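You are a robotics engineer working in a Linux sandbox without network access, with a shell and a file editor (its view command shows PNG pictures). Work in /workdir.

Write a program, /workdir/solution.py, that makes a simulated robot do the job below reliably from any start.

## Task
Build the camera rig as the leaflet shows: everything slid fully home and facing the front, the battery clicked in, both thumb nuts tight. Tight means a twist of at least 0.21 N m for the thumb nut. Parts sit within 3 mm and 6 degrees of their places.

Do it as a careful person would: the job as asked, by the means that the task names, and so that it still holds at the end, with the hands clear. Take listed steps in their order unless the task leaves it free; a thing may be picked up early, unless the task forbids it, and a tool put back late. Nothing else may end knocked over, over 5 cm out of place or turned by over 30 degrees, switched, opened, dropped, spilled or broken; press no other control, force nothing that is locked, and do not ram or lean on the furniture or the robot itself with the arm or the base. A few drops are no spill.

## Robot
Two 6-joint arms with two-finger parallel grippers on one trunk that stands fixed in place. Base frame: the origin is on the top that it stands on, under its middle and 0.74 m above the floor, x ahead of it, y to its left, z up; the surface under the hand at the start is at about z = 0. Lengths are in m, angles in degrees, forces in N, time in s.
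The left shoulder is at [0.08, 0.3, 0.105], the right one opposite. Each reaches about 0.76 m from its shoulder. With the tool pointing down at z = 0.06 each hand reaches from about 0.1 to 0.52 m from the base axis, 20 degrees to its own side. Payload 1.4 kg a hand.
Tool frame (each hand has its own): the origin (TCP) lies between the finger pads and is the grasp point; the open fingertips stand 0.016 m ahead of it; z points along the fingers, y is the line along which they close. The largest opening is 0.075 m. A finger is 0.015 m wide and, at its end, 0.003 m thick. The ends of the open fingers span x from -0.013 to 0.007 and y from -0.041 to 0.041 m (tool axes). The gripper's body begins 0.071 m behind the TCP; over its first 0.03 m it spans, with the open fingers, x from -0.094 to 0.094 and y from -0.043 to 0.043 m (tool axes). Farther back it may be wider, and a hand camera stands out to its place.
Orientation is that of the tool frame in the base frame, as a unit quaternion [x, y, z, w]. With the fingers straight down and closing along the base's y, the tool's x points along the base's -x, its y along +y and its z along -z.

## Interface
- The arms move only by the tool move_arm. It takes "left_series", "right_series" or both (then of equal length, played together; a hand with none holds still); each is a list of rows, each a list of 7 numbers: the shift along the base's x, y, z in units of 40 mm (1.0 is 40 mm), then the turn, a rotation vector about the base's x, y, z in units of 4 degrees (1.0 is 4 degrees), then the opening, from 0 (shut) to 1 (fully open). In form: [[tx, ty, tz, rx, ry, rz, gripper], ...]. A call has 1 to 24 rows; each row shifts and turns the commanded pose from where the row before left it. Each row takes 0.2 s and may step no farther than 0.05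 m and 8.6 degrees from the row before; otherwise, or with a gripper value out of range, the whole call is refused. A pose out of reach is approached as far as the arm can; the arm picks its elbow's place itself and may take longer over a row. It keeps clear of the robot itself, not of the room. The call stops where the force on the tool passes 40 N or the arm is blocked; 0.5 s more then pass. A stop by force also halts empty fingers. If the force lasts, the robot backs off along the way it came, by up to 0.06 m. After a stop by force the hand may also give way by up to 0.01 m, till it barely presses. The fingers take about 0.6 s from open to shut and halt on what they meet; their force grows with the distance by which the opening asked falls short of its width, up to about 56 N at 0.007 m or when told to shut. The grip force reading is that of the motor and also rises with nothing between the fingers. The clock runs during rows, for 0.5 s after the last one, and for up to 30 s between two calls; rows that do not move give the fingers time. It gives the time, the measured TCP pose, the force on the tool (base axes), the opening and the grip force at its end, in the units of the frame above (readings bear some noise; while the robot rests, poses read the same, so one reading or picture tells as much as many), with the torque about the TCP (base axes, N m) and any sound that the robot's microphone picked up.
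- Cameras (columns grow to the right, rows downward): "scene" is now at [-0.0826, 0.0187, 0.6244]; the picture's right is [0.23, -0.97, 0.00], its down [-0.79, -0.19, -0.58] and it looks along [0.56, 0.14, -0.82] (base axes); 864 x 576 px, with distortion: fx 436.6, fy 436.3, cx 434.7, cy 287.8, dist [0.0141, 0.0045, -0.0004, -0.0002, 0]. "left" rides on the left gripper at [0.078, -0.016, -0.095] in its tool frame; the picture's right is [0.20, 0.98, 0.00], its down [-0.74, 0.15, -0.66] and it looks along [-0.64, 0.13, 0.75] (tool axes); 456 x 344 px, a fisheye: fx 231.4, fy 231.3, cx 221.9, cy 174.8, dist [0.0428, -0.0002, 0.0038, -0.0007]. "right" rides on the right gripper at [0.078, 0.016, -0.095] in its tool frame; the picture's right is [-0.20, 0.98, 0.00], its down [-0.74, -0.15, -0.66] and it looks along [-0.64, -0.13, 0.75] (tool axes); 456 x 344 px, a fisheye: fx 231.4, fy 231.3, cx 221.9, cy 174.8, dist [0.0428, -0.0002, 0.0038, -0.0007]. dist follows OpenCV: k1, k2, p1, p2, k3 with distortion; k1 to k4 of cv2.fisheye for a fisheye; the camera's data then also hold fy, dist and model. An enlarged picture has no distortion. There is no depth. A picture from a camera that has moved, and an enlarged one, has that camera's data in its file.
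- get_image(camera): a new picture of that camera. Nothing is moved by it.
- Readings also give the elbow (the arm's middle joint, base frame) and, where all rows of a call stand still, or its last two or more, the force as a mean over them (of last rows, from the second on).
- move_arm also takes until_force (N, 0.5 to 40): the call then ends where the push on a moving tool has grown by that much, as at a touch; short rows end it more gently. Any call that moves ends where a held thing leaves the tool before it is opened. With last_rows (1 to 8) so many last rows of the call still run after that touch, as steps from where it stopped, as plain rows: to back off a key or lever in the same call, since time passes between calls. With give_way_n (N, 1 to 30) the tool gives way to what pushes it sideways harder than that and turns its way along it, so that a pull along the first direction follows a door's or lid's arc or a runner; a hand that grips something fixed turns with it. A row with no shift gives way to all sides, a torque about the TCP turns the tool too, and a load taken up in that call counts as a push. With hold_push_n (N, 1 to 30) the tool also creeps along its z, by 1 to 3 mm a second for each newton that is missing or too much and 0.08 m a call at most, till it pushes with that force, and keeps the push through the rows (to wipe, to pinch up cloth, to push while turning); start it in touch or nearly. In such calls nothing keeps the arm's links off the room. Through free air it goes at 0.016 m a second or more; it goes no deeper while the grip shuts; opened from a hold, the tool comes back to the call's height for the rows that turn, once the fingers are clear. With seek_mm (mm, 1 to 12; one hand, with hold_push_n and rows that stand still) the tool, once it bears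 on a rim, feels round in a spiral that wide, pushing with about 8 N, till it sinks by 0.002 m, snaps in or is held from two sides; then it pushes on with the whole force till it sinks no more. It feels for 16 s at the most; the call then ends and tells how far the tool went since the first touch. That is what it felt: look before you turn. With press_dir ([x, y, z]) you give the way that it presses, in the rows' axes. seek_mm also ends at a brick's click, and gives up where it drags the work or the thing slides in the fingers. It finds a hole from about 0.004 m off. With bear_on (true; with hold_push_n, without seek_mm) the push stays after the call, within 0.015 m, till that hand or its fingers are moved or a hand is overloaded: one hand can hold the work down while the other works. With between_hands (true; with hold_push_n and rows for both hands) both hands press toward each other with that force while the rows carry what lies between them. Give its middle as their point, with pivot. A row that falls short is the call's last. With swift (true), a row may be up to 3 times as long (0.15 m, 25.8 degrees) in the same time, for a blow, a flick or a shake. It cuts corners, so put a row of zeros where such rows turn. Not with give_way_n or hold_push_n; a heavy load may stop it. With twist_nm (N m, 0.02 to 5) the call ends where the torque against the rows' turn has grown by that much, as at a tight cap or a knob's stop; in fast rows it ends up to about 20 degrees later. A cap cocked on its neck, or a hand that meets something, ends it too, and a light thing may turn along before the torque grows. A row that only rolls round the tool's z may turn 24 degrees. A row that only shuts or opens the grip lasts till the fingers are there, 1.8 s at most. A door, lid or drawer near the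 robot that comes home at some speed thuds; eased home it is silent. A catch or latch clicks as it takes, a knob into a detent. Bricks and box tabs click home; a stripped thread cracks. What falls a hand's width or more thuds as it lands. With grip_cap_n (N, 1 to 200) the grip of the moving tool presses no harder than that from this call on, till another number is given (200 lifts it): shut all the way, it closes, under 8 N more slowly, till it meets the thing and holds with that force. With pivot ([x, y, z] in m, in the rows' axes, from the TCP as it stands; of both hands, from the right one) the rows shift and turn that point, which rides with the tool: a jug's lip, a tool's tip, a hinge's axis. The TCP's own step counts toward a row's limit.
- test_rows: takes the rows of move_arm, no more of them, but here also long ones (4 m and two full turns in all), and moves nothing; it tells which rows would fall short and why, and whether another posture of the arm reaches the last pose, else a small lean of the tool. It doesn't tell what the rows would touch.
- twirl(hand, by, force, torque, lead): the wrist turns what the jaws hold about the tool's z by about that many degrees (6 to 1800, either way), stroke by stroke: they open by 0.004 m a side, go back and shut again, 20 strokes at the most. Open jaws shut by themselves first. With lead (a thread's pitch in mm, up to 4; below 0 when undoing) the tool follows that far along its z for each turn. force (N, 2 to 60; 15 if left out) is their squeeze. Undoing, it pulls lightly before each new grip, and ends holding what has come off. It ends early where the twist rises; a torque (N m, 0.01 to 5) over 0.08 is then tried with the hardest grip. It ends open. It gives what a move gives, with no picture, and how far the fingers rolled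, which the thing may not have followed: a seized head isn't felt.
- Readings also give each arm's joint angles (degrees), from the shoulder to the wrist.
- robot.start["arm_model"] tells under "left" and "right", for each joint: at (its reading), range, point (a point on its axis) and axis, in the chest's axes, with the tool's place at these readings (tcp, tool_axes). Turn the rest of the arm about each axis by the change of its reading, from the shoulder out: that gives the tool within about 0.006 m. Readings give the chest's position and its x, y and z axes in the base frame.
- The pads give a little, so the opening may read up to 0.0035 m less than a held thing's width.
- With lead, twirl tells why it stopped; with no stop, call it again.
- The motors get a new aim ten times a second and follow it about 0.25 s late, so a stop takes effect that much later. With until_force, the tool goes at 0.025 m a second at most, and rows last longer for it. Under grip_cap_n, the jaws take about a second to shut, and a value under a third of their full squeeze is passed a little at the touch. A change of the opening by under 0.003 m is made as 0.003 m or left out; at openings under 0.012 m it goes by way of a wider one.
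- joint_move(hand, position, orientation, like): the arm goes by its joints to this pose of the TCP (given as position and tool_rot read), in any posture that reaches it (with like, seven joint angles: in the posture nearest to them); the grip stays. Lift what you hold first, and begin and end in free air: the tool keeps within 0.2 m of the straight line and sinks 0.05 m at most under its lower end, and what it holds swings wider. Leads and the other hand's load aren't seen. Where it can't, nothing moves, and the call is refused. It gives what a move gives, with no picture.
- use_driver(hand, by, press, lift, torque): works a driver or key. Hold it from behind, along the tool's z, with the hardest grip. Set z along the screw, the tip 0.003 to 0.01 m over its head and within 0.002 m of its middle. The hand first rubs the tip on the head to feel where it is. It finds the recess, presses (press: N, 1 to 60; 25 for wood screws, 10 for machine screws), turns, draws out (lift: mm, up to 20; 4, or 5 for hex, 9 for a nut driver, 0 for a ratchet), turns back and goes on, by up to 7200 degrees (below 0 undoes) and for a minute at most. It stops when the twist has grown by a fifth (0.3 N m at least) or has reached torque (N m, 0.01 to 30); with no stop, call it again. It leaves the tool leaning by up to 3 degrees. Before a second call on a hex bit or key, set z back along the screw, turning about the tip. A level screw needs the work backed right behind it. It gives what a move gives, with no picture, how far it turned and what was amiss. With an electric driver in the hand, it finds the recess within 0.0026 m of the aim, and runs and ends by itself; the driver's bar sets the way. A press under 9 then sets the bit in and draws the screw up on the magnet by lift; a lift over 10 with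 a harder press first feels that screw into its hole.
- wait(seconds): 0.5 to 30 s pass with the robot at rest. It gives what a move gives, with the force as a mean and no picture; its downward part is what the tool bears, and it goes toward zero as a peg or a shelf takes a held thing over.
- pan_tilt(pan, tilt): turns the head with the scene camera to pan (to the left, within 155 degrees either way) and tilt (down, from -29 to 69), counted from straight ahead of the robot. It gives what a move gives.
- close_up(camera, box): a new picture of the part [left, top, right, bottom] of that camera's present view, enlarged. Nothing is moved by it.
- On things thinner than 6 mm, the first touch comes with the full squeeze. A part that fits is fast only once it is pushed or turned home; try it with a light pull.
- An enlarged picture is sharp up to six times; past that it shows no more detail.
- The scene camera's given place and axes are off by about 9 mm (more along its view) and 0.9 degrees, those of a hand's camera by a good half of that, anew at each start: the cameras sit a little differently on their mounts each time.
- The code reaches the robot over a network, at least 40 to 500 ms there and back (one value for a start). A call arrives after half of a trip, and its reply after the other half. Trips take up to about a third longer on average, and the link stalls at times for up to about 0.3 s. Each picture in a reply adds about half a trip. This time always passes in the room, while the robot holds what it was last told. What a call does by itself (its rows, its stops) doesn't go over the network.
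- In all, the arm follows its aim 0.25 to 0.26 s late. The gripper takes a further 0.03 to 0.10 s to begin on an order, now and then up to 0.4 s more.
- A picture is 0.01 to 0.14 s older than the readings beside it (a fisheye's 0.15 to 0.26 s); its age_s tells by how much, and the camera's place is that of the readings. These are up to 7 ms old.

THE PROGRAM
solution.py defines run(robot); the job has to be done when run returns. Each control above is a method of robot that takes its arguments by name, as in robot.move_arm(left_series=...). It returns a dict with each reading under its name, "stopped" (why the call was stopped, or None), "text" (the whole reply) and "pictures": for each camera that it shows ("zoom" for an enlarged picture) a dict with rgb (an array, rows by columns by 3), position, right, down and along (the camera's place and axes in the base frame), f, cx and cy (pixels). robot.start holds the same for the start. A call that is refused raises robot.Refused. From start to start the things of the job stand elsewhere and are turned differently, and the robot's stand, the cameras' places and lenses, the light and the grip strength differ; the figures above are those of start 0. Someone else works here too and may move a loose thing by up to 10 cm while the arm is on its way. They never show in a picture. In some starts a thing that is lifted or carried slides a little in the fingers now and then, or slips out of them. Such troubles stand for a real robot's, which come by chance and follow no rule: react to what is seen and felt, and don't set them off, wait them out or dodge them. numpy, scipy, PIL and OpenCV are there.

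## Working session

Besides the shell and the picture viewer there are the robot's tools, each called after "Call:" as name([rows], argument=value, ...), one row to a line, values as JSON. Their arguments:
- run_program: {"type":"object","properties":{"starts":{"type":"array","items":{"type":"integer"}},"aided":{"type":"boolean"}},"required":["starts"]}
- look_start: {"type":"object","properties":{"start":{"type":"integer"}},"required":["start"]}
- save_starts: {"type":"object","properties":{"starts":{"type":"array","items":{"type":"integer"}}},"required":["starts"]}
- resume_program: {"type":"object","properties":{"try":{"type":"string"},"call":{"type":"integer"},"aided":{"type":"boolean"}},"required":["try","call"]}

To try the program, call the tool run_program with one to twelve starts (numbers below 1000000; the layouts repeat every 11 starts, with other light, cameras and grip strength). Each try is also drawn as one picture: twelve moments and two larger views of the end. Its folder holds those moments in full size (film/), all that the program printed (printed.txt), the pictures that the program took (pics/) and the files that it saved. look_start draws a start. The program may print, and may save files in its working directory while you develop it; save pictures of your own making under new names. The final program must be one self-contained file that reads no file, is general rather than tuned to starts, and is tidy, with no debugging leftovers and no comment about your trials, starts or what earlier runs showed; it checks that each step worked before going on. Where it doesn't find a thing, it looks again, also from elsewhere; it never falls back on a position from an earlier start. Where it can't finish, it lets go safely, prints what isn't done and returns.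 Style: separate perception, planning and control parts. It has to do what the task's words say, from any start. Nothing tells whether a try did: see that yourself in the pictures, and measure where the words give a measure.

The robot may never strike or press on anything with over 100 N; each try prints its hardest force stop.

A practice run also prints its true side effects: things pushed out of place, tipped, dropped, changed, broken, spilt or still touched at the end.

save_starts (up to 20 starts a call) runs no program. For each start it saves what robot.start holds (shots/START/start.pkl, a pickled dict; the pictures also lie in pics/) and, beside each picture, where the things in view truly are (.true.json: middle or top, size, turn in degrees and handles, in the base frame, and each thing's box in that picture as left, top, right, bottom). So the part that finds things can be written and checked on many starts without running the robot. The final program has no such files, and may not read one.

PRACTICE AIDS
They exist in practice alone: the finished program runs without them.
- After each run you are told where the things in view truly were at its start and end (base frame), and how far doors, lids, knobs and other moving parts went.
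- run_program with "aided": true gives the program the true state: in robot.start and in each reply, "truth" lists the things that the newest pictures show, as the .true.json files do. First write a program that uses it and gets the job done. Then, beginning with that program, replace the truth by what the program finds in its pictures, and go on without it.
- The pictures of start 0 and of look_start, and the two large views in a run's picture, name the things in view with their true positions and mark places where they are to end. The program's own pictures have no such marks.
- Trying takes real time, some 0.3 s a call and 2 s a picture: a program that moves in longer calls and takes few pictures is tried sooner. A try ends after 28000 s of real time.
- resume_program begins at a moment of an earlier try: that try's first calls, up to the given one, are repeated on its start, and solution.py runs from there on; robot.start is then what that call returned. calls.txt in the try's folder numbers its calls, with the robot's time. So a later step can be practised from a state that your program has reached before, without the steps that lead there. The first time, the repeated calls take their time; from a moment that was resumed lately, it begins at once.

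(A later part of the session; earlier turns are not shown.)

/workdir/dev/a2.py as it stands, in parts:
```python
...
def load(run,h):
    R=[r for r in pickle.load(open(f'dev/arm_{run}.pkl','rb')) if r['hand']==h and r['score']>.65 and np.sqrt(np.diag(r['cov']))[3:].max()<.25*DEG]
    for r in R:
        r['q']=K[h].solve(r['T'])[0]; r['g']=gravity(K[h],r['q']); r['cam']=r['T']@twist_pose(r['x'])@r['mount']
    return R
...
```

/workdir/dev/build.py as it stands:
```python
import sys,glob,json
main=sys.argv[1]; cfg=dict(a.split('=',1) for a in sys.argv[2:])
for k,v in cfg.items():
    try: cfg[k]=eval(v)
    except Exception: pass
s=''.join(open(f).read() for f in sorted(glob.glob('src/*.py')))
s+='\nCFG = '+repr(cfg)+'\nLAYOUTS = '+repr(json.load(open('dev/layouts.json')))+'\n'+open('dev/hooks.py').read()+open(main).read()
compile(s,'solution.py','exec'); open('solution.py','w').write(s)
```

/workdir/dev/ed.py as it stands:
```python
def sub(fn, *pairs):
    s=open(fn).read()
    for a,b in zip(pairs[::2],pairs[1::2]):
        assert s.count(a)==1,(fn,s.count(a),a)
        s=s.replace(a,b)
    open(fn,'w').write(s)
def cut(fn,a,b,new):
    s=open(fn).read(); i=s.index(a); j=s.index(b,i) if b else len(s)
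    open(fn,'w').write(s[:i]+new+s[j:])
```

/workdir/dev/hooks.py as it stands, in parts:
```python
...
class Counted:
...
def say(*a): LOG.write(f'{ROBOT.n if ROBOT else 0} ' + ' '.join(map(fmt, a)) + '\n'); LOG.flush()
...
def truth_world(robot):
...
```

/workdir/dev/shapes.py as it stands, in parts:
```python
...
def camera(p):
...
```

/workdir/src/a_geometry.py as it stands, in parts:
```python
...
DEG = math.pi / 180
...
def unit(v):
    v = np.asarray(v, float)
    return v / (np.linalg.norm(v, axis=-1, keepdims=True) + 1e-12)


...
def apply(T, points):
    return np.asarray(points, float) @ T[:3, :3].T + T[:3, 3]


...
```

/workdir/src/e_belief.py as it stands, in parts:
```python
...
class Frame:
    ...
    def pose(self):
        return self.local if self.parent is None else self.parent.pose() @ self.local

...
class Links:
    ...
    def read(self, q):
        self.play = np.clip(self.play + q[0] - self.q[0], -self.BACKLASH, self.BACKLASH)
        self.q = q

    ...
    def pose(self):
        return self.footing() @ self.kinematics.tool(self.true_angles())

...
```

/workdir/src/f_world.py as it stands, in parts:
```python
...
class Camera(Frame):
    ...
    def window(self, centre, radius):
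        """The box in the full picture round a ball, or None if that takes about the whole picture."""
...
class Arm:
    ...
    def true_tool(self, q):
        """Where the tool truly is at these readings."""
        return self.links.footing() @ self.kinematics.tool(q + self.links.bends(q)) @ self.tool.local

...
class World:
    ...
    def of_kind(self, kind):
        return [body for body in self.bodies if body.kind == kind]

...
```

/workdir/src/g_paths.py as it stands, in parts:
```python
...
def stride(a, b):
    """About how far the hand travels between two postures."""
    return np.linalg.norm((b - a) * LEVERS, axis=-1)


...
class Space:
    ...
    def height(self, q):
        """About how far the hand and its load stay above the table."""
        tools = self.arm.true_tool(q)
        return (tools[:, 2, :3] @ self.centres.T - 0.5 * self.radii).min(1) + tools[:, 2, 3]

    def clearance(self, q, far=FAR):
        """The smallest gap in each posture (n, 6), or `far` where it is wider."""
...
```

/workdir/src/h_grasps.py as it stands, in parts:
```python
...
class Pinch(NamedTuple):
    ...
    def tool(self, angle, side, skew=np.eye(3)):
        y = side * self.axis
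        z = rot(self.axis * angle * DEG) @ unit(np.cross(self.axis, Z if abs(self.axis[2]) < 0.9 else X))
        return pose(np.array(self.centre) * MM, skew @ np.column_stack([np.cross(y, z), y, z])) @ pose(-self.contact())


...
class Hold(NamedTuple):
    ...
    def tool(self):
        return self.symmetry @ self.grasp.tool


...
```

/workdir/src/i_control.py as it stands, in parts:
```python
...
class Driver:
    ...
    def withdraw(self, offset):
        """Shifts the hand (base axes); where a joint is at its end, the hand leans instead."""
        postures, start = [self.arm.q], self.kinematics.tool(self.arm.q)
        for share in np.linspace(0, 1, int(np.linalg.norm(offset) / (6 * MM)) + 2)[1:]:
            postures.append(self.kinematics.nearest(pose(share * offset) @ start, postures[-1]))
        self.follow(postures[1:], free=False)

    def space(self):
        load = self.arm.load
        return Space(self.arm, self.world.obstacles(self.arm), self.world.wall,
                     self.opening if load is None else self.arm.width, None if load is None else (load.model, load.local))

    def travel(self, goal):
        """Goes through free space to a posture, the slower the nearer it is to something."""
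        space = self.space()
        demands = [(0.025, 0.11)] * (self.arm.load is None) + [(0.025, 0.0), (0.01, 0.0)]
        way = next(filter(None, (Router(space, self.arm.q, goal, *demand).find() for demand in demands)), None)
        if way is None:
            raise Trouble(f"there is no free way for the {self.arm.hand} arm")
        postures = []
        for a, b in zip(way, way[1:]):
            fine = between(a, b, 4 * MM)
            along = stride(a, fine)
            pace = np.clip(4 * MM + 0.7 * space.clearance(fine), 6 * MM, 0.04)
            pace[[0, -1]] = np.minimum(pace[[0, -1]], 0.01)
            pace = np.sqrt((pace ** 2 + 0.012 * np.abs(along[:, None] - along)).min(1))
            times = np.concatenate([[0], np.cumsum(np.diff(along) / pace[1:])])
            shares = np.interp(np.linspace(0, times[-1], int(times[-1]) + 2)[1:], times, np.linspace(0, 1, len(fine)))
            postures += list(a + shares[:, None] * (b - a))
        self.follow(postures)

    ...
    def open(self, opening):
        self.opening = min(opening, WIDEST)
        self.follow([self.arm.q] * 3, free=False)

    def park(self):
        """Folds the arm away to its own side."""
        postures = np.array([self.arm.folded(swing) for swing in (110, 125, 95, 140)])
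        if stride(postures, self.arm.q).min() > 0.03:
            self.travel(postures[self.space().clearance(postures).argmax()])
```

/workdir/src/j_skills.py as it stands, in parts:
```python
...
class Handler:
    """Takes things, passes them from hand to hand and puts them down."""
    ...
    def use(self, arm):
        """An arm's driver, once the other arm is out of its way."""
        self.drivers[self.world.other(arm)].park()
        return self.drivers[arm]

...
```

```bash
cd /workdir && cat dev/k0.py dev/k1.py dev/k2.py | cut -c1-240; ls dev/*.pkl
```

```text
import pickle,numpy as np
from scipy.spatial.transform import Rotation as Ro
np.set_printoptions(precision=4,suppress=True,linewidth=150)
for s in (0,4,8):
  d=pickle.load(open(f'shots/{s}/start.pkl','rb'))
  for h in ('left','right'):
    m=d['arm_model'][h]; P=np.array(m['point']); A=np.array(m['axis']); at=np.radians(m['at']); tcp=np.array(m['tcp']); ax=np.array(m['tool_axes']).T
    # to zero reading, j6=90
    ref=np.radians([0,0,0,90,0,90,0])
    pts=np.vstack([P,tcp]); 
    for i in range(7):
        if i==2: continue
        a=A[i]/np.linalg.norm(A[i]); R=Ro.from_rotvec(a*(ref[i]-at[i])).as_matrix()
        pts[i+1:]=(pts[i+1:]-pts[i])@R.T+pts[i]; A[i+1:]=A[i+1:]@R.T; ax=R@ax
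    print(s,h,m['range'][0],pts[[0,1,3,4,5,6,7]].round(4).tolist()); 
    if s==0: print(A.round(3).tolist(),ax.round(3).tolist())
    print('   ',np.array(d[h+'_position'])-tcp, [ (k,np.round(v,4)) for k,v in d['pictures'][h].items() if k in('f','fy','cx','cy','dist')])
import pickle,sys
exec(open('src/a_geometry.py').read())
np.set_printoptions(precision=4,suppress=True,linewidth=150)
d=pickle.load(open(f'shots/4/start.pkl','rb'))
for h in HANDS:
    m=d['arm_model'][h]; K=Kinematics(h,m); print(K.low/DEG,K.high/DEG)
    for k in range(3):
        q=np.random.uniform(K.low,K.high)*.6+[0,0.3,.6,0,0,0]; a=np.array(K.to_reading(q))
        P=np.array(m['point']); A=np.array(m['axis']); T=pose(m['tcp'],np.array(m['tool_axes']).T)
        M=np.eye(4)
        for i in range(7):
            if i!=2: M=M@pose(P[i])@turn(unit(A[i]),(a[i]-m['at'][i])*DEG)@pose(-P[i])
        T=shift(z=.105)@M@T
        print(pose_gap(T,K.tool(q)),K.solve(K.tool(q))[0]-q)
for f in ('a_geometry','b_solids','c_models'): exec(open(f'src/{f}.py').read())
print(len(FINGERS[0].skin(.005)),len(FINGERS[0].skin(.008)),len(PALMS['left'].skin(.014)),{k:len(m.skin(.006)) for k,m in MODELS.items() if k not in('easel','plates')})
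import pickle
S=pickle.load(open('shots/0/start.pkl','rb')); print(S.keys()); K=Kinematics('left',S['arm_model']['left']); print(K.low/DEG,K.high/DEG)
for z in (.01,.05,.1,.15,.2,.25,.3):
    row=[]
    for r in (.15,.2,.3,.35,.4,.45,.5,.55,.6,.65,.7):
        ts=np.arange(-60,120,2); T=np.array([pose((.06+r,.3,z),rot(Y*(math.pi-t*DEG))) for t in ts]); q,room=K.solve(T); ok=ts[room>3*DEG]
        row.append(f'{ok.min():4d}..{ok.max():<4d}' if len(ok) else '    --    ')
    print(z,''.join(row))
dev/arm_008_start12.pkl
dev/arm_008_start14.pkl
dev/arm_008_start15.pkl
dev/arm_008_start17.pkl
dev/cal1.pkl
dev/fine_010_start12.pkl
dev/fine_010_start23.pkl
dev/mounts.pkl
```

```bash
cd /workdir && grep -l "arm_" dev/*.py | tr '\n' ' '; cat dev/a2.py | cut -c1-260; python3 - <<'E'
import pickle
d=pickle.load(open('/workdir/dev/arm_008_start12.pkl','rb')); print(type(d), len(d)); 
x=d[0] if isinstance(d,list) else d; print({k:type(v) for k,v in x.items()} if isinstance(x,dict) else [type(v) for v in x])
E
```

```text
dev/a1.py dev/a2.py dev/b1.py dev/b2.py dev/b3.py dev/b4.py dev/exp1.py dev/f1.py dev/f2.py dev/g1.py dev/k0.py dev/k1.py dev/k2.py dev/mini.py dev/mini2.py dev/q.py dev/v4.py exec(open('dev/env.py').read())
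from scipy.optimize import least_squares
S=pickle.load(open('shots/1/start.pkl','rb')); K={h:Kinematics(h,S['arm_model'][h]) for h in HANDS}
def gravity(k,q):
    p,a,T=k.chain(q); hand=apply(T,[-.04,0,-.1])
    M=[(1.47,(p[1]+p[2])/2,1),(.98,(p[2]+p[3])/2,2),(.47,(p[3]+p[4])/2,3),(.4,p[4],4),(.7,hand,5)]
    return np.array([sum(m*9.81*np.cross(c-p[j],-Z)@a[j] for m,c,last in M if j<=last) for j in range(6)])
def load(run,h):
    R=[r for r in pickle.load(open(f'dev/arm_{run}.pkl','rb')) if r['hand']==h and r['score']>.65 and np.sqrt(np.diag(r['cov']))[3:].max()<.25*DEG]
    for r in R:
        r['q']=K[h].solve(r['T'])[0]; r['g']=gravity(K[h],r['q']); r['cam']=r['T']@twist_pose(r['x'])@r['mount']
    return R
def fit(R,h,feats,base=False,show=True):
    k=K[h]; F=np.array([feats(r) for r in R]); n=F.shape[2]; Q=np.array([r['q'] for r in R])
    def res(x):
        dq=(F*x[12:].reshape(6,n)).sum(2); T=k.tool(Q+dq); out=[]
        B=pose(k.base)@twist_pose(x[6:12]*base)@pose(-k.base)
        for t,r in zip(T,R):
            out.append(pose_twist(inv(B@t)@r['cam']@inv(r['mount']@twist_pose(x[:6]))))
        return np.array(out)
    pr=np.r_[[.004]*3,[.007]*3,[.004]*3,[.01]*3,[.03]*6*n]
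    s=least_squares(lambda x:np.r_[(res(x)/([.001]*3+[.004]*3)).ravel(),x/pr],np.zeros(12+6*n),loss='soft_l1',x_scale=pr)
    e=res(s.x); print(h,len(R),'rms',1.25*np.abs(e[:,:3]).mean(0)*1e3,1.25*np.abs(e[:,3:]).mean(0)/DEG,'mount',s.x[:3]*1e3,s.x[3:6]/DEG,*(('base',s.x[6:9]*1e3,s.x[9:12]/DEG) if base else ()))
    if show: print(s.x[12:].reshape(6,n).T/DEG)
    return s.x,e
if __name__=='__main__':
  for run in ('008_start12','008_start14','008_start15','008_start17'):
    R=load(run,'left'); print(run)
    fit(R,'left',lambda r:np.ones((6,1)))
    fit(R,'left',lambda r:np.c_[np.ones(6),r['g']])
    fit(R,'left',lambda r:np.c_[np.ones(6),r['g']],True)
    fit(R,'left',lambda r:np.c_[np.ones(6),r['g'],np.tanh(r['g']/.1),r['q']-[-.5,0,1.8,.8,0,0]])
<class 'list'> 74
{'hand': <class 'str'>, 'x': <class 'numpy.ndarray'>, 'cov': <class 'numpy.ndarray'>, 'score': <class 'numpy.float64'>, 'T': <class 'numpy.ndarray'>, 'mount': <class 'numpy.ndarray'>, 'read': <class 'dict'>, 'cmd': <class 'numpy.ndarray'>}
```

```bash
cd /workdir && cat > dev/m9.py <<'E'
def run(robot):
    global ROBOT
    ROBOT = Counted(robot); w = truth_world(ROBOT); k = Handler(w); D = []
    def note(tag, r, cam):
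        p = dict(r['pictures'].get('zoom') or r['pictures'][cam]); p['jpg'] = cv2.imencode('.jpg', p.pop('rgb'), [1, 95])[1]
        D.append(dict(tag=tag, cam=cam, pic=p, q=[a.q.copy() for a in w.arms], play=[a.links.play for a in w.arms], truth=r.get('truth')))
    S = {k_: v for k_, v in robot.start.items()}
    def survey(tag, tiles):
        for pan in (50, 0, -50):
            w.read(ROBOT.pan_tilt(pan=pan, tilt=58)); note((tag, pan), ROBOT.get_image(camera='scene'), 'scene')
            for bx in tiles: note((tag + 'tile', pan), ROBOT.close_up(camera='scene', box=bx), 'scene')
    try:
        for a in w.arms:
            note('mount', ROBOT.close_up(camera=a.hand, box=a.camera.window(apply(a.tool.pose(), [-0.005, 0, 0]), 0.058)), a.hand)
        survey('first', [])
        for d in k.drivers.values(): d.withdraw(0.07 * Z)
        for d in k.drivers.values(): d.park()
        survey('parked', [[216, 20, 648, 308], [216, 268, 648, 556]])
        stand = w.of_kind('stand')[0]; rng = np.random.default_rng(int(abs(robot.start['left_position'][0]) * 1e5))
        for a in w.arms:
            d = k.use(a); q = rng.uniform(a.kinematics.low + 10 * DEG, a.kinematics.high - 10 * DEG, (60000, 6))
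            q = q[(np.abs(q[:, 4]) < 50 * DEG) & (np.abs(q[:, 5]) < 110 * DEG)]
            T = a.true_tool(q); C = T @ a.camera.local; to = stand.pose()[:3, 3] + 0.04 * Z - C[:, :3, 3]; dist = np.linalg.norm(to, axis=1)
            q = q[((unit(to) * C[:, :3, 2]).sum(1) > 0.88) & (dist < 0.5) & (T[:, 2, 3] < 0.3) & (T[:, 2, 2] < 0)]
            sp = d.space(); q = q[sp.height(q) > 0.15][:300]; q = q[sp.clearance(q, 0.08) > 0.07]
            say(a.hand, len(q)); Q = [q[0]]
            while len(Q) < 5: Q.append(q[stride(q[:, None], np.array(Q)).min(1).argmax()])
            while Q:
                g = Q.pop(int(np.argmin(stride(np.array(Q), a.q))))
                try: d.travel(g, [(0.06, 0.13)])
                except Trouble: continue
                note('cal', ROBOT.get_image(camera=a.hand), a.hand)
    finally:
        pickle.dump((S, D), open('data.pkl', 'wb'))
E
python3 - <<'E'
exec(open('dev/ed.py').read())
sub('src/i_control.py','def travel(self, goal):','def travel(self, goal, demands=()):',
'demands = [(0.025, 0.11)] * (self.arm.load is None) + [(0.025, 0.0), (0.01, 0.0)]','demands = demands or [(0.025, 0.11)] * (self.arm.load is None) + [(0.025, 0.0), (0.01, 0.0)]')
E
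python3 dev/build.py dev/m9.py
```

```text
(no output)
```

Call:
run_program(starts=[100,101,102,103,104,105,106,107,108,109,110,9], aided=true)

```text
start 100: the program ran to its end; ended at 133 s after 56 calls; force stops 0; side effects: none; picture: runs/033_start100/film.png
truly, at the start (base frame, m): rig stand middle [0.434, 0.107, 0.082], turned -89.0 degrees; compact camera middle [0.443, 0.304, 0.035], turned -90.0 degrees; lens hood middle [0.281, 0.376, 0.025], turned -179.0 degrees; wooden grip middle [0.364, 0.281, 0.048], turned 25.0 degrees; wooden grip middle [0.341, -0.148, 0.048], turned 138.0 degrees; top bar middle [0.178, 0.175, 0.009], turned 81.0 degrees; camera light middle [0.272, 0.057, 0.03], turned 13.0 degrees; colour filter middle [0.482, -0.116, 0.034], turned -58.0 degrees; shotgun microphone middle [0.647, -0.177, 0.024], turned 125.0 degrees; foam windshield middle [0.257, -0.21, 0.015], turned -166.0 degrees; camera battery middle [0.283, 0.26, 0.008], turned -106.0 degrees; thumb nut middle [0.309, 0.121, 0.008], turned 74.0 degrees; thumb nut middle [0.281, -0.037, 0.008], turned -3.0 degrees; filter holder middle [0.482, -0.116, 0.011], turned -58.0 degrees; rig leaflet middle [0.664, 0.1, 0.273], turned -90.0 degrees
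truly, at the end (base frame, m): rig stand middle [0.434, 0.107, 0.082], turned -89.0 degrees; compact camera middle [0.443, 0.304, 0.035], turned -90.0 degrees; lens hood middle [0.281, 0.376, 0.025], turned -179.0 degrees; wooden grip middle [0.364, 0.281, 0.048], turned 25.0 degrees; wooden grip middle [0.341, -0.148, 0.048], turned 138.0 degrees; top bar middle [0.178, 0.175, 0.009], turned 81.0 degrees; camera light middle [0.272, 0.057, 0.03], turned 13.0 degrees; colour filter middle [0.482, -0.116, 0.034], turned -58.0 degrees; shotgun microphone middle [0.647, -0.177, 0.024], turned 125.0 degrees; foam windshield middle [0.257, -0.21, 0.015], turned -166.0 degrees; camera battery middle [0.283, 0.26, 0.008], turned -106.0 degrees; thumb nut middle [0.309, 0.121, 0.008], turned 74.0 degrees; thumb nut middle [0.281, -0.037, 0.008], turned -3.0 degrees; filter holder middle [0.482, -0.116, 0.011], turned -58.0 degrees

start 101: the program ran to its end; ended at 129 s after 55 calls; force stops 0; side effects: none; picture: runs/033_start101/film.png
truly, at the start (base frame, m): rig stand middle [0.484, 0.168, 0.082], turned -136.0 degrees; compact camera middle [0.674, 0.258, 0.035], turned -133.0 degrees; lens hood middle [0.695, 0.393, 0.025], turned -16.0 degrees; wooden grip middle [0.749, 0.328, 0.048], turned 103.0 degrees; wooden grip middle [0.354, -0.066, 0.048], turned 129.0 degrees; top bar middle [0.357, 0.458, 0.009], turned 8.0 degrees; camera light middle [0.322, -0.178, 0.03], turned 55.0 degrees; colour filter middle [0.336, 0.025, 0.034], turned -167.0 degrees; shotgun microphone middle [0.26, 0.101, 0.024], turned 151.0 degrees; foam windshield middle [0.205, -0.097, 0.015], turned -175.0 degrees; camera battery middle [0.581,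 0.338, 0.008], turned 73.0 degrees; thumb nut middle [0.465, 0.344, 0.008], turned -112.0 degrees; thumb nut middle [0.384, 0.261, 0.008], turned -61.0 degrees; filter holder middle [0.336, 0.024, 0.011], turned -167.0 degrees; rig leaflet middle [0.646, -0.01, 0.273], turned -135.0 degrees
truly, at the end (base frame, m): rig stand middle [0.484, 0.168, 0.082], turned -136.0 degrees; compact camera middle [0.674, 0.258, 0.035], turned -133.0 degrees; lens hood middle [0.695, 0.393, 0.025], turned -16.0 degrees; wooden grip middle [0.749, 0.328, 0.048], turned 103.0 degrees; wooden grip middle [0.354, -0.066, 0.048], turned 129.0 degrees; top bar middle [0.357, 0.458, 0.009], turned 8.0 degrees; camera light middle [0.322, -0.178, 0.03], turned 55.0 degrees; colour filter middle [0.336, 0.025, 0.034], turned -167.0 degrees; shotgun microphone middle [0.26, 0.101, 0.024], turned 151.0 degrees; foam windshield middle [0.205, -0.097, 0.015], turned -175.0 degrees; camera battery middle [0.581, 0.338, 0.008], turned 73.0 degrees; thumb nut middle [0.465, 0.344, 0.008], turned -112.0 degrees; thumb nut middle [0.384, 0.261, 0.008], turned -61.0 degrees; filter holder middle [0.336, 0.024, 0.011], turned -167.0 degrees; rig leaflet middle [0.646, -0.01, 0.273], turned -135.0 degrees

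start 102: the program ran to its end; ended at 125 s after 54 calls; force stops 0; side effects: none; picture: runs/033_start102/film.png
truly, at the start (base frame, m): rig stand middle [0.455, 0.049, 0.082], turned -136.0 degrees; compact camera middle [0.61, 0.232, 0.035], turned -101.0 degrees; lens hood middle [0.729, 0.278, 0.025], turned -5.0 degrees; wooden grip middle [0.819, 0.283, 0.048], turned 62.0 degrees; wooden grip middle [0.272, -0.206, 0.048], turned 15.0 degrees; top bar middle [0.356, 0.287, 0.009], turned 74.0 degrees; camera light middle [0.177, -0.149, 0.03], turned 114.0 degrees; colour filter middle [0.231, -0.03, 0.034], turned -109.0 degrees; shotgun microphone middle [0.232, 0.108, 0.024], turned 37.0 degrees; foam windshield middle [0.135, -0.009, 0.015], turned 165.0 degrees; camera battery middle [0.483, 0.233, 0.022], turned -111.0 degrees; thumb nut middle [0.429, 0.18, 0.008], turned -147.0 degrees; thumb nut middle [0.296, 0.044, 0.008], turned 104.0 degrees; filter holder middle [0.231, -0.03, 0.011], turned -109.0 degrees; rig leaflet middle [0.611, -0.116, 0.273], turned -135.0 degrees
truly, at the end (base frame, m): rig stand middle [0.455, 0.049, 0.082], turned -136.0 degrees; compact camera middle [0.61, 0.232, 0.035], turned -101.0 degrees; lens hood middle [0.729, 0.278, 0.025], turned -5.0 degrees; wooden grip middle [0.819, 0.283, 0.048], turned 62.0 degrees; wooden grip middle [0.272, -0.206, 0.048], turned 15.0 degrees; top bar middle [0.356, 0.287, 0.009], turned 74.0 degrees; camera light middle [0.177, -0.149, 0.03], turned 114.0 degrees; colour filter middle [0.231, -0.03, 0.034], turned -109.0 degrees; shotgun microphone middle [0.232, 0.108, 0.024], turned 37.0 degrees; foam windshield middle [0.135, -0.009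, 0.015], turned 165.0 degrees; camera battery middle [0.483, 0.233, 0.022], turned -111.0 degrees; thumb nut middle [0.429, 0.18, 0.008], turned -147.0 degrees; thumb nut middle [0.296, 0.044, 0.008], turned 104.0 degrees; rig leaflet middle [0.611, -0.116, 0.273], turned -135.0 degrees; filter holder middle [0.231, -0.03, 0.011], turned -109.0 degrees

start 103: the program ran to its end; ended at 126 s after 54 calls; force stops 0; side effects: none; picture: runs/033_start103/film.png
truly, at the start (base frame, m): rig stand middle [0.432, 0.2, 0.082], turned -134.0 degrees; compact camera middle [0.617, 0.34, 0.035], turned -119.0 degrees; lens hood middle [0.425, 0.496, 0.025], turned 114.0 degrees; wooden grip middle [0.736, 0.306, 0.048], turned -111.0 degrees; wooden grip middle [0.176, 0.167, 0.048], turned 128.0 degrees; top bar middle [0.24, 0.41, 0.009], turned -180.0 degrees; camera light middle [0.239, -0.104, 0.03], turned 117.0 degrees; colour filter middle [0.255, 0.081, 0.034], turned -149.0 degrees; shotgun microphone middle [0.379, -0.191, 0.024], turned -177.0 degrees; foam windshield middle [0.198, 0.001, 0.015], turned 136.0 degrees; camera battery middle [0.491, 0.397, 0.008], turned 104.0 degrees; thumb nut middle [0.363, 0.296, 0.008], turned -140.0 degrees; thumb nut middle [0.277, 0.192, 0.008], turned -134.0 degrees; rig leaflet middle [0.611, 0.026, 0.273], turned -135.0 degrees; filter holder middle [0.255, 0.081, 0.011], turned -149.0 degrees
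truly, at the end (base frame, m): rig stand middle [0.432, 0.2, 0.082], turned -134.0 degrees; compact camera middle [0.617, 0.34, 0.035], turned -119.0 degrees; lens hood middle [0.425, 0.496, 0.025], turned 114.0 degrees; wooden grip middle [0.176, 0.167, 0.048], turned 128.0 degrees; top bar middle [0.24, 0.41, 0.009], turned -180.0 degrees; camera light middle [0.239, -0.104, 0.03], turned 117.0 degrees; colour filter middle [0.255, 0.081, 0.034], turned -149.0 degrees; shotgun microphone middle [0.379, -0.191, 0.024], turned -177.0 degrees; foam windshield middle [0.198, 0.001, 0.015], turned 136.0 degrees; camera battery middle [0.491, 0.397, 0.008], turned 104.0 degrees; thumb nut middle [0.363, 0.296, 0.008], turned -140.0 degrees; thumb nut middle [0.277, 0.192, 0.008], turned -134.0 degrees; filter holder middle [0.255, 0.081, 0.011], turned -149.0 degrees; rig leaflet middle [0.611, 0.026, 0.273], turned -135.0 degrees

start 104: the program ran to its end; ended at 126 s after 55 calls; force stops 0; side effects: none; picture: runs/033_start104/film.png
truly, at the start (base frame, m): rig stand middle [0.427, 0.301, 0.082], turned -89.0 degrees; compact camera middle [0.453, 0.545, 0.035], turned -3.0 degrees; lens hood middle [0.278, 0.607, 0.025], turned -20.0 degrees; wooden grip middle [0.416, 0.763, 0.048], turned 52.0 degrees; wooden grip middle [0.181, 0.18, 0.048], turned 27.0 degrees; top bar middle [0.202, 0.373, 0.009], turned -82.0 degrees; camera light middle [0.465, 0.039, 0.03], turned 14.0 degrees; colour filter middle [0.382, 0.075, 0.034], turned -85.0 degrees; shotgun microphone middle [0.317, 0.048, 0.024], turned 13.0 degrees; foam windshield middle [0.483, -0.107, 0.015], turned 158.0 degrees; camera battery middle [0.356, 0.533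, 0.008], turned 6.0 degrees; thumb nut middle [0.411, 0.463, 0.008], turned -126.0 degrees; thumb nut middle [0.292, 0.268, 0.008], turned 46.0 degrees; filter holder middle [0.382, 0.075, 0.011], turned -85.0 degrees
truly, at the end (base frame, m): rig stand middle [0.427, 0.301, 0.082], turned -89.0 degrees; compact camera middle [0.453, 0.545, 0.035], turned -3.0 degrees; lens hood middle [0.278, 0.607, 0.025], turned -20.0 degrees; wooden grip middle [0.416, 0.763, 0.048], turned 52.0 degrees; wooden grip middle [0.181, 0.18, 0.048], turned 27.0 degrees; top bar middle [0.202, 0.373, 0.009], turned -82.0 degrees; camera light middle [0.465, 0.039, 0.03], turned 14.0 degrees; colour filter middle [0.382, 0.075, 0.034], turned -85.0 degrees; shotgun microphone middle [0.317, 0.048, 0.024], turned 13.0 degrees; foam windshield middle [0.483, -0.107, 0.015], turned 158.0 degrees; camera battery middle [0.356, 0.533, 0.008], turned 6.0 degrees; thumb nut middle [0.411, 0.463, 0.008], turned -126.0 degrees; thumb nut middle [0.292, 0.268, 0.008], turned 46.0 degrees; rig leaflet middle [0.664, 0.3, 0.273], turned -90.0 degrees; filter holder middle [0.382, 0.075, 0.011], turned -85.0 degrees

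start 105: the program ran to its end; ended at 142 s after 56 calls; force stops 0; side effects: none; picture: runs/033_start105/film.png
truly, at the start (base frame, m): rig stand middle [0.407, 0.159, 0.082], turned -135.0 degrees; compact camera middle [0.553, 0.317, 0.035], turned -166.0 degrees; lens hood middle [0.528, 0.456, 0.025], turned 108.0 degrees; wooden grip middle [0.693, 0.392, 0.048], turned 50.0 degrees; wooden grip middle [0.16, -0.058, 0.048], turned 81.0 degrees; top bar middle [0.268, 0.426, 0.009], turned -127.0 degrees; camera light middle [0.09, -0.102, 0.03], turned -56.0 degrees; colour filter middle [0.243, 0.019, 0.034], turned -123.0 degrees; shotgun microphone middle [0.264, -0.097, 0.024], turned -170.0 degrees; foam windshield middle [0.105, 0.153, 0.015], turned -17.0 degrees; camera battery middle [0.422, 0.411, 0.008], turned 123.0 degrees; thumb nut middle [0.343, 0.273, 0.008], turned -114.0 degrees; thumb nut middle [0.245, 0.145, 0.008], turned -112.0 degrees; filter holder middle [0.243, 0.019, 0.011], turned -123.0 degrees; rig leaflet middle [0.575, -0.01, 0.273], turned -135.0 degrees
truly, at the end (base frame, m): rig stand middle [0.407, 0.159, 0.082], turned -135.0 degrees; compact camera middle [0.553, 0.317, 0.035], turned -166.0 degrees; lens hood middle [0.528, 0.456, 0.025], turned 108.0 degrees; wooden grip middle [0.693, 0.392, 0.048], turned 50.0 degrees; wooden grip middle [0.16, -0.058, 0.048], turned 81.0 degrees; top bar middle [0.268, 0.426, 0.009], turned -127.0 degrees; camera light middle [0.09, -0.102, 0.03], turned -56.0 degrees; colour filter middle [0.243, 0.019, 0.034], turned -123.0 degrees; shotgun microphone middle [0.264, -0.097, 0.024], turned -170.0 degrees; foam windshield middle [0.105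, 0.153, 0.015], turned -17.0 degrees; camera battery middle [0.422, 0.411, 0.008], turned 123.0 degrees; thumb nut middle [0.343, 0.273, 0.008], turned -114.0 degrees; thumb nut middle [0.245, 0.145, 0.008], turned -112.0 degrees; filter holder middle [0.243, 0.019, 0.011], turned -123.0 degrees; rig leaflet middle [0.575, -0.01, 0.273], turned -135.0 degrees

start 106: the program ran to its end; ended at 125 s after 56 calls; force stops 0; side effects: none; picture: runs/033_start106/film.png
truly, at the start (base frame, m): rig stand middle [0.537, 0.11, 0.082], turned -142.0 degrees; compact camera middle [0.647, 0.291, 0.035], turned -131.0 degrees; lens hood middle [0.745, 0.374, 0.025], turned 4.0 degrees; wooden grip middle [0.626, 0.391, 0.048], turned -84.0 degrees; wooden grip middle [0.371, -0.278, 0.048], turned 128.0 degrees; top bar middle [0.341, 0.271, 0.009], turned 31.0 degrees; camera light middle [0.129, -0.133, 0.03], turned 24.0 degrees; colour filter middle [0.369, -0.058, 0.034], turned -116.0 degrees; shotgun microphone middle [0.271, -0.132, 0.024], turned -129.0 degrees; foam windshield middle [0.21, 0.102, 0.015], turned -19.0 degrees; camera battery middle [0.558, 0.358, 0.008], turned -6.0 degrees; thumb nut middle [0.459, 0.246, 0.008], turned -62.0 degrees; thumb nut middle [0.389, 0.138, 0.008], turned 114.0 degrees; filter holder middle [0.369, -0.058, 0.011], turned -116.0 degrees; rig leaflet middle [0.681, -0.045, 0.273], turned -135.0 degrees
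truly, at the end (base frame, m): rig stand middle [0.537, 0.11, 0.082], turned -142.0 degrees; compact camera middle [0.647, 0.291, 0.035], turned -131.0 degrees; lens hood middle [0.745, 0.374, 0.025], turned 4.0 degrees; wooden grip middle [0.626, 0.391, 0.048], turned -84.0 degrees; wooden grip middle [0.371, -0.278, 0.048], turned 128.0 degrees; top bar middle [0.341, 0.271, 0.009], turned 31.0 degrees; camera light middle [0.129, -0.133, 0.03], turned 24.0 degrees; colour filter middle [0.369, -0.058, 0.034], turned -116.0 degrees; shotgun microphone middle [0.271, -0.132, 0.024], turned -129.0 degrees; foam windshield middle [0.21, 0.102, 0.015], turned -19.0 degrees; camera battery middle [0.558, 0.358, 0.008], turned -6.0 degrees; thumb nut middle [0.459, 0.246, 0.008], turned -62.0 degrees; thumb nut middle [0.389, 0.138, 0.008], turned 114.0 degrees; filter holder middle [0.369, -0.058, 0.011], turned -116.0 degrees; rig leaflet middle [0.681, -0.045, 0.273], turned -135.0 degrees

start 107: the program ran to its end; ended at 111 s after 53 calls; force stops 0; side effects: none; picture: runs/033_start107/film.png
truly, at the start (base frame, m): rig stand middle [0.446, -0.181, 0.082], turned -40.0 degrees; compact camera middle [0.28, -0.008, 0.035], turned -20.0 degrees; lens hood middle [0.126, 0.071, 0.025], turned -43.0 degrees; wooden grip middle [0.107, -0.121, 0.048], turned 58.0 degrees; wooden grip middle [0.609, -0.248, 0.048], turned -140.0 degrees; top bar middle [0.233, -0.294, 0.009], turned -51.0 degrees; camera light middle [0.717, -0.523, 0.03], turned 125.0 degrees; colour filter middle [0.602, -0.354, 0.034], turned -58.0 degrees; shotgun microphone middle [0.642, -0.46, 0.024], turned -108.0 degrees; foam windshield middle [0.359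, -0.436, 0.015], turned 124.0 degrees; camera battery middle [0.229, -0.11, 0.008], turned -20.0 degrees; thumb nut middle [0.324, -0.251, 0.008], turned -9.0 degrees; thumb nut middle [0.423, -0.349, 0.008], turned -30.0 degrees; rig leaflet middle [0.611, -0.029, 0.273], turned -45.0 degrees
truly, at the end (base frame, m): rig stand middle [0.446, -0.181, 0.082], turned -40.0 degrees; compact camera middle [0.28, -0.008, 0.035], turned -20.0 degrees; lens hood middle [0.126, 0.071, 0.025], turned -43.0 degrees; wooden grip middle [0.107, -0.121, 0.048], turned 58.0 degrees; wooden grip middle [0.609, -0.248, 0.048], turned -140.0 degrees; top bar middle [0.233, -0.294, 0.009], turned -51.0 degrees; camera light middle [0.717, -0.523, 0.03], turned 125.0 degrees; colour filter middle [0.602, -0.354, 0.034], turned -58.0 degrees; shotgun microphone middle [0.642, -0.46, 0.024], turned -108.0 degrees; foam windshield middle [0.359, -0.436, 0.015], turned 124.0 degrees; camera battery middle [0.229, -0.11, 0.008], turned -20.0 degrees; thumb nut middle [0.324, -0.251, 0.008], turned -9.0 degrees; thumb nut middle [0.423, -0.349, 0.008], turned -30.0 degrees; rig leaflet middle [0.611, -0.029, 0.273], turned -45.0 degrees

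start 108: the program ran to its end; ended at 129 s after 53 calls; force stops 0; side effects: none; picture: runs/033_start108/film.png
truly, at the start (base frame, m): rig stand middle [0.397, 0.092, 0.082], turned -133.0 degrees; compact camera middle [0.572, 0.258, 0.035], turned -150.0 degrees; lens hood middle [0.717, 0.306, 0.025], turned -55.0 degrees; wooden grip middle [0.711, 0.232, 0.048], turned 6.0 degrees; wooden grip middle [0.217, -0.159, 0.048], turned 76.0 degrees; top bar middle [0.298, 0.388, 0.009], turned -136.0 degrees; camera light middle [0.116, -0.125, 0.03], turned -169.0 degrees; colour filter middle [0.216, -0.034, 0.034], turned -131.0 degrees; shotgun microphone middle [0.021, -0.186, 0.024], turned 134.0 degrees; foam windshield middle [0.208, 0.216, 0.015], turned -60.0 degrees; camera battery middle [0.351, 0.227, 0.022], turned -129.0 degrees; thumb nut middle [0.389, 0.302, 0.008], turned -10.0 degrees; thumb nut middle [0.246, 0.135, 0.008], turned -4.0 degrees; filter holder middle [0.216, -0.034, 0.011], turned -131.0 degrees; rig leaflet middle [0.575, -0.08, 0.273], turned -135.0 degrees
truly, at the end (base frame, m): rig stand middle [0.397, 0.092, 0.082], turned -133.0 degrees; compact camera middle [0.572, 0.258, 0.035], turned -150.0 degrees; lens hood middle [0.717, 0.306, 0.025], turned -55.0 degrees; wooden grip middle [0.711, 0.232, 0.048], turned 6.0 degrees; wooden grip middle [0.217, -0.159, 0.048], turned 76.0 degrees; top bar middle [0.298, 0.388, 0.009], turned -136.0 degrees; camera light middle [0.116, -0.125, 0.03], turned -169.0 degrees; colour filter middle [0.216, -0.034, 0.034], turned -131.0 degrees; shotgun microphone middle [0.021, -0.186, 0.024], turned 134.0 degrees; foam windshield middle [0.208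, 0.216, 0.015], turned -60.0 degrees; camera battery middle [0.351, 0.227, 0.022], turned -129.0 degrees; thumb nut middle [0.389, 0.302, 0.008], turned -10.0 degrees; thumb nut middle [0.246, 0.135, 0.008], turned -4.0 degrees; rig leaflet middle [0.575, -0.08, 0.273], turned -135.0 degrees; filter holder middle [0.216, -0.034, 0.011], turned -131.0 degrees

start 109: the program ran to its end; ended at 128 s after 56 calls; force stops 0; side effects: none; picture: runs/033_start109/film.png
truly, at the start (base frame, m): rig stand middle [0.434, 0.051, 0.082], turned -135.0 degrees; compact camera middle [0.622, 0.208, 0.035], turned 98.0 degrees; lens hood middle [0.594, 0.375, 0.025], turned -90.0 degrees; wooden grip middle [0.669, 0.323, 0.048], turned -17.0 degrees; wooden grip middle [0.13, -0.126, 0.048], turned 172.0 degrees; top bar middle [0.288, 0.246, 0.009], turned -123.0 degrees; camera light middle [0.352, -0.315, 0.03], turned 88.0 degrees; colour filter middle [0.284, -0.068, 0.034], turned -125.0 degrees; shotgun microphone middle [0.29, -0.175, 0.024], turned -71.0 degrees; foam windshield middle [0.151, 0.074, 0.015], turned 152.0 degrees; camera battery middle [0.52, 0.337, 0.008], turned -171.0 degrees; thumb nut middle [0.42, 0.217, 0.008], turned 100.0 degrees; thumb nut middle [0.275, 0.084, 0.008], turned -160.0 degrees; filter holder middle [0.284, -0.068, 0.011], turned -125.0 degrees; rig leaflet middle [0.611, -0.116, 0.273], turned -135.0 degrees
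truly, at the end (base frame, m): rig stand middle [0.434, 0.051, 0.082], turned -135.0 degrees; compact camera middle [0.622, 0.208, 0.035], turned 98.0 degrees; lens hood middle [0.594, 0.375, 0.025], turned -90.0 degrees; wooden grip middle [0.669, 0.323, 0.048], turned -17.0 degrees; wooden grip middle [0.13, -0.126, 0.048], turned 172.0 degrees; top bar middle [0.288, 0.246, 0.009], turned -123.0 degrees; camera light middle [0.352, -0.315, 0.03], turned 88.0 degrees; colour filter middle [0.284, -0.068, 0.034], turned -125.0 degrees; shotgun microphone middle [0.29, -0.175, 0.024], turned -71.0 degrees; foam windshield middle [0.151, 0.074, 0.015], turned 152.0 degrees; camera battery middle [0.52, 0.337, 0.008], turned -171.0 degrees; thumb nut middle [0.42, 0.217, 0.008], turned 100.0 degrees; thumb nut middle [0.275, 0.084, 0.008], turned -160.0 degrees; filter holder middle [0.284, -0.068, 0.011], turned -125.0 degrees; rig leaflet middle [0.611, -0.116, 0.273], turned -135.0 degrees

start 110: the program ran to its end; ended at 115 s after 55 calls; force stops 0; side effects: none; picture: runs/033_start110/film.png
truly, at the start (base frame, m): rig stand middle [0.434, 0.018, 0.082], turned -137.0 degrees; compact camera middle [0.584, 0.206, 0.035], turned 171.0 degrees; lens hood middle [0.675, 0.124, 0.025], turned -105.0 degrees; wooden grip middle [0.452, 0.317, 0.048], turned -145.0 degrees; wooden grip middle [0.341, -0.185, 0.048], turned -126.0 degrees; top bar middle [0.207, 0.221, 0.009], turned -118.0 degrees; camera light middle [0.25, -0.198, 0.03], turned 55.0 degrees; colour filter middle [0.278, 0.066, 0.034], turned -164.0 degrees; shotgun microphone middle [0.19, -0.059, 0.024], turned 45.0 degrees; foam windshield middle [0.115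, 0.043, 0.015], turned 119.0 degrees; camera battery middle [0.435, 0.208, 0.022], turned -126.0 degrees; thumb nut middle [0.359, 0.131, 0.008], turned -115.0 degrees; thumb nut middle [0.284, -0.093, 0.008], turned 44.0 degrees; filter holder middle [0.278, 0.066, 0.011], turned -164.0 degrees; rig leaflet middle [0.575, -0.151, 0.273], turned -135.0 degrees
truly, at the end (base frame, m): rig stand middle [0.434, 0.018, 0.082], turned -137.0 degrees; compact camera middle [0.584, 0.206, 0.035], turned 171.0 degrees; lens hood middle [0.675, 0.124, 0.025], turned -105.0 degrees; wooden grip middle [0.452, 0.317, 0.048], turned -145.0 degrees; wooden grip middle [0.341, -0.185, 0.048], turned -126.0 degrees; top bar middle [0.207, 0.221, 0.009], turned -118.0 degrees; camera light middle [0.25, -0.198, 0.03], turned 55.0 degrees; colour filter middle [0.278, 0.066, 0.034], turned -164.0 degrees; shotgun microphone middle [0.19, -0.059, 0.024], turned 45.0 degrees; foam windshield middle [0.115, 0.043, 0.015], turned 119.0 degrees; camera battery middle [0.435, 0.208, 0.022], turned -126.0 degrees; thumb nut middle [0.359, 0.131, 0.008], turned -115.0 degrees; thumb nut middle [0.284, -0.093, 0.008], turned 44.0 degrees; filter holder middle [0.278, 0.066, 0.011], turned -164.0 degrees; rig leaflet middle [0.575, -0.151, 0.273], turned -135.0 degrees

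start 9: the program ran to its end; ended at 119 s after 56 calls; force stops 0; side effects: none; picture: runs/033_start9/film.png
truly, at the start (base frame, m): rig stand middle [0.397, 0.092, 0.082], turned -133.0 degrees; compact camera middle [0.572, 0.258, 0.035], turned -150.0 degrees; lens hood middle [0.717, 0.306, 0.025], turned -55.0 degrees; wooden grip middle [0.711, 0.232, 0.048], turned 6.0 degrees; wooden grip middle [0.217, -0.159, 0.048], turned 76.0 degrees; top bar middle [0.298, 0.388, 0.009], turned -136.0 degrees; camera light middle [0.116, -0.125, 0.03], turned -169.0 degrees; colour filter middle [0.216, -0.034, 0.034], turned -131.0 degrees; shotgun microphone middle [0.021, -0.186, 0.024], turned 134.0 degrees; foam windshield middle [0.208, 0.216, 0.015], turned -60.0 degrees; camera battery middle [0.351, 0.227, 0.022], turned -129.0 degrees; thumb nut middle [0.389, 0.302, 0.008], turned -10.0 degrees; thumb nut middle [0.246, 0.135, 0.008], turned -4.0 degrees; filter holder middle [0.216, -0.034, 0.011], turned -131.0 degrees; rig leaflet middle [0.575, -0.08, 0.273], turned -135.0 degrees
truly, at the end (base frame, m): rig stand middle [0.397, 0.092, 0.082], turned -133.0 degrees; compact camera middle [0.572, 0.258, 0.035], turned -150.0 degrees; lens hood middle [0.717, 0.306, 0.025], turned -55.0 degrees; wooden grip middle [0.711, 0.232, 0.048], turned 6.0 degrees; wooden grip middle [0.217, -0.159, 0.048], turned 76.0 degrees; top bar middle [0.298, 0.388, 0.009], turned -136.0 degrees; camera light middle [0.116, -0.125, 0.03], turned -169.0 degrees; colour filter middle [0.216, -0.034, 0.034], turned -131.0 degrees; shotgun microphone middle [0.021, -0.186, 0.024], turned 134.0 degrees; foam windshield middle [0.208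, 0.216, 0.015], turned -60.0 degrees; camera battery middle [0.351, 0.227, 0.022], turned -129.0 degrees; thumb nut middle [0.246, 0.135, 0.008], turned -4.0 degrees; filter holder middle [0.216, -0.034, 0.011], turned -131.0 degrees; rig leaflet middle [0.575, -0.08, 0.273], turned -135.0 degrees
```

```bash
cd /workdir && python3 - <<'E'
import pickle,json,numpy as np
L=json.load(open('dev/layouts.json'))
S,D=pickle.load(open('runs/033_start104/data.pkl','rb'))
print([t for t in L['5'] if 'stand' in t['name']], [t for t in S['truth'] if 'stand' in t['name']])
print([(d['tag'],d['cam'],len(d['truth'] or [])) for d in D]); print(D[-1]['truth'][0]); print({k:v for k,v in D[6]['pic'].items() if k!='jpg'})
for k in range(11):
    S,D=pickle.load(open(f'runs/033_start{99+k if k else 110}/data.pkl','rb'))
    for t in L[str(k)]:
        c=[u for d in D for u in d['truth'] or [] if u['name']==t['name']]
        u=min(c,key=lambda u:np.linalg.norm(np.subtract(u['centre'],t['centre'])))
        if np.linalg.norm(np.subtract(u['centre'],t['centre']))>.001 or abs(u['yaw']-t['yaw'])>.5: print(k,t,u)
E
```

```text
[{'name': 'rig stand', 'centre': [0.425, 0.3, 0.082], 'yaw': -90.0, 'tilt': 0}] [{'name': 'rig stand', 'centre': [0.427, 0.301, 0.082], 'size': [0.25, 0.13, 0.164], 'yaw': -89.0, 'tilt': 0, 'foot_top_z': [0.0, 0.164]}]
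[('mount', 'left', 14), ('mount', 'right', 14), (('first', 50), 'scene', 13), (('first', 0), 'scene', 14), (('first', -50), 'scene', 12), (('parked', 50), 'scene', 11), (('parkedtile', 50), 'scene', 11), (('parkedtile', 50), 'scene', 11), (('parked', 0), 'scene', 11), (('parkedtile', 0), 'scene', 11), (('parkedtile', 0), 'scene', 11), (('parked', -50), 'scene', 11), (('parkedtile', -50), 'scene', 11), (('parkedtile', -50), 'scene', 11), ('cal', 'left', 15), ('cal', 'left', 10), ('cal', 'left', 12), ('cal', 'left', 15), ('cal', 'left', 15), ('cal', 'right', 15), ('cal', 'right', 15), ('cal', 'right', 14), ('cal', 'right', 15), ('cal', 'right', 15)]
{'name': 'rig stand', 'centre': [0.427, 0.301, 0.082], 'size': [0.25, 0.13, 0.164], 'yaw': -89.0, 'tilt': 0, 'foot_top_z': [0.0, 0.164]}
{'position': array([-0.1112,  0.0579,  0.6201]), 'right': array([ 0.7654, -0.6435,  0.    ]), 'down': array([-0.5453, -0.6486, -0.5309]), 'along': array([ 0.3417,  0.4064, -0.8474]), 'f': 757.8, 'cx': 437.0, 'cy': 534.5, 'age_s': 0.129}
5 {'name': 'rig stand', 'centre': [0.425, 0.3, 0.082], 'yaw': -90.0, 'tilt': 0} {'name': 'rig stand', 'centre': [0.427, 0.301, 0.082], 'size': [0.25, 0.13, 0.164], 'yaw': -89.0, 'tilt': 0, 'foot_top_z': [0.0, 0.164]}
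5 {'name': 'rig leaflet', 'centre': [0.66, 0.3, 0.273], 'yaw': -90, 'tilt': 0} {'name': 'rig leaflet', 'centre': [0.664, 0.3, 0.273], 'size': [0.42, 0.193, 0.265], 'yaw': -90.0, 'tilt': 0, 'foot_top_z': [0.14, 0.405]}
```

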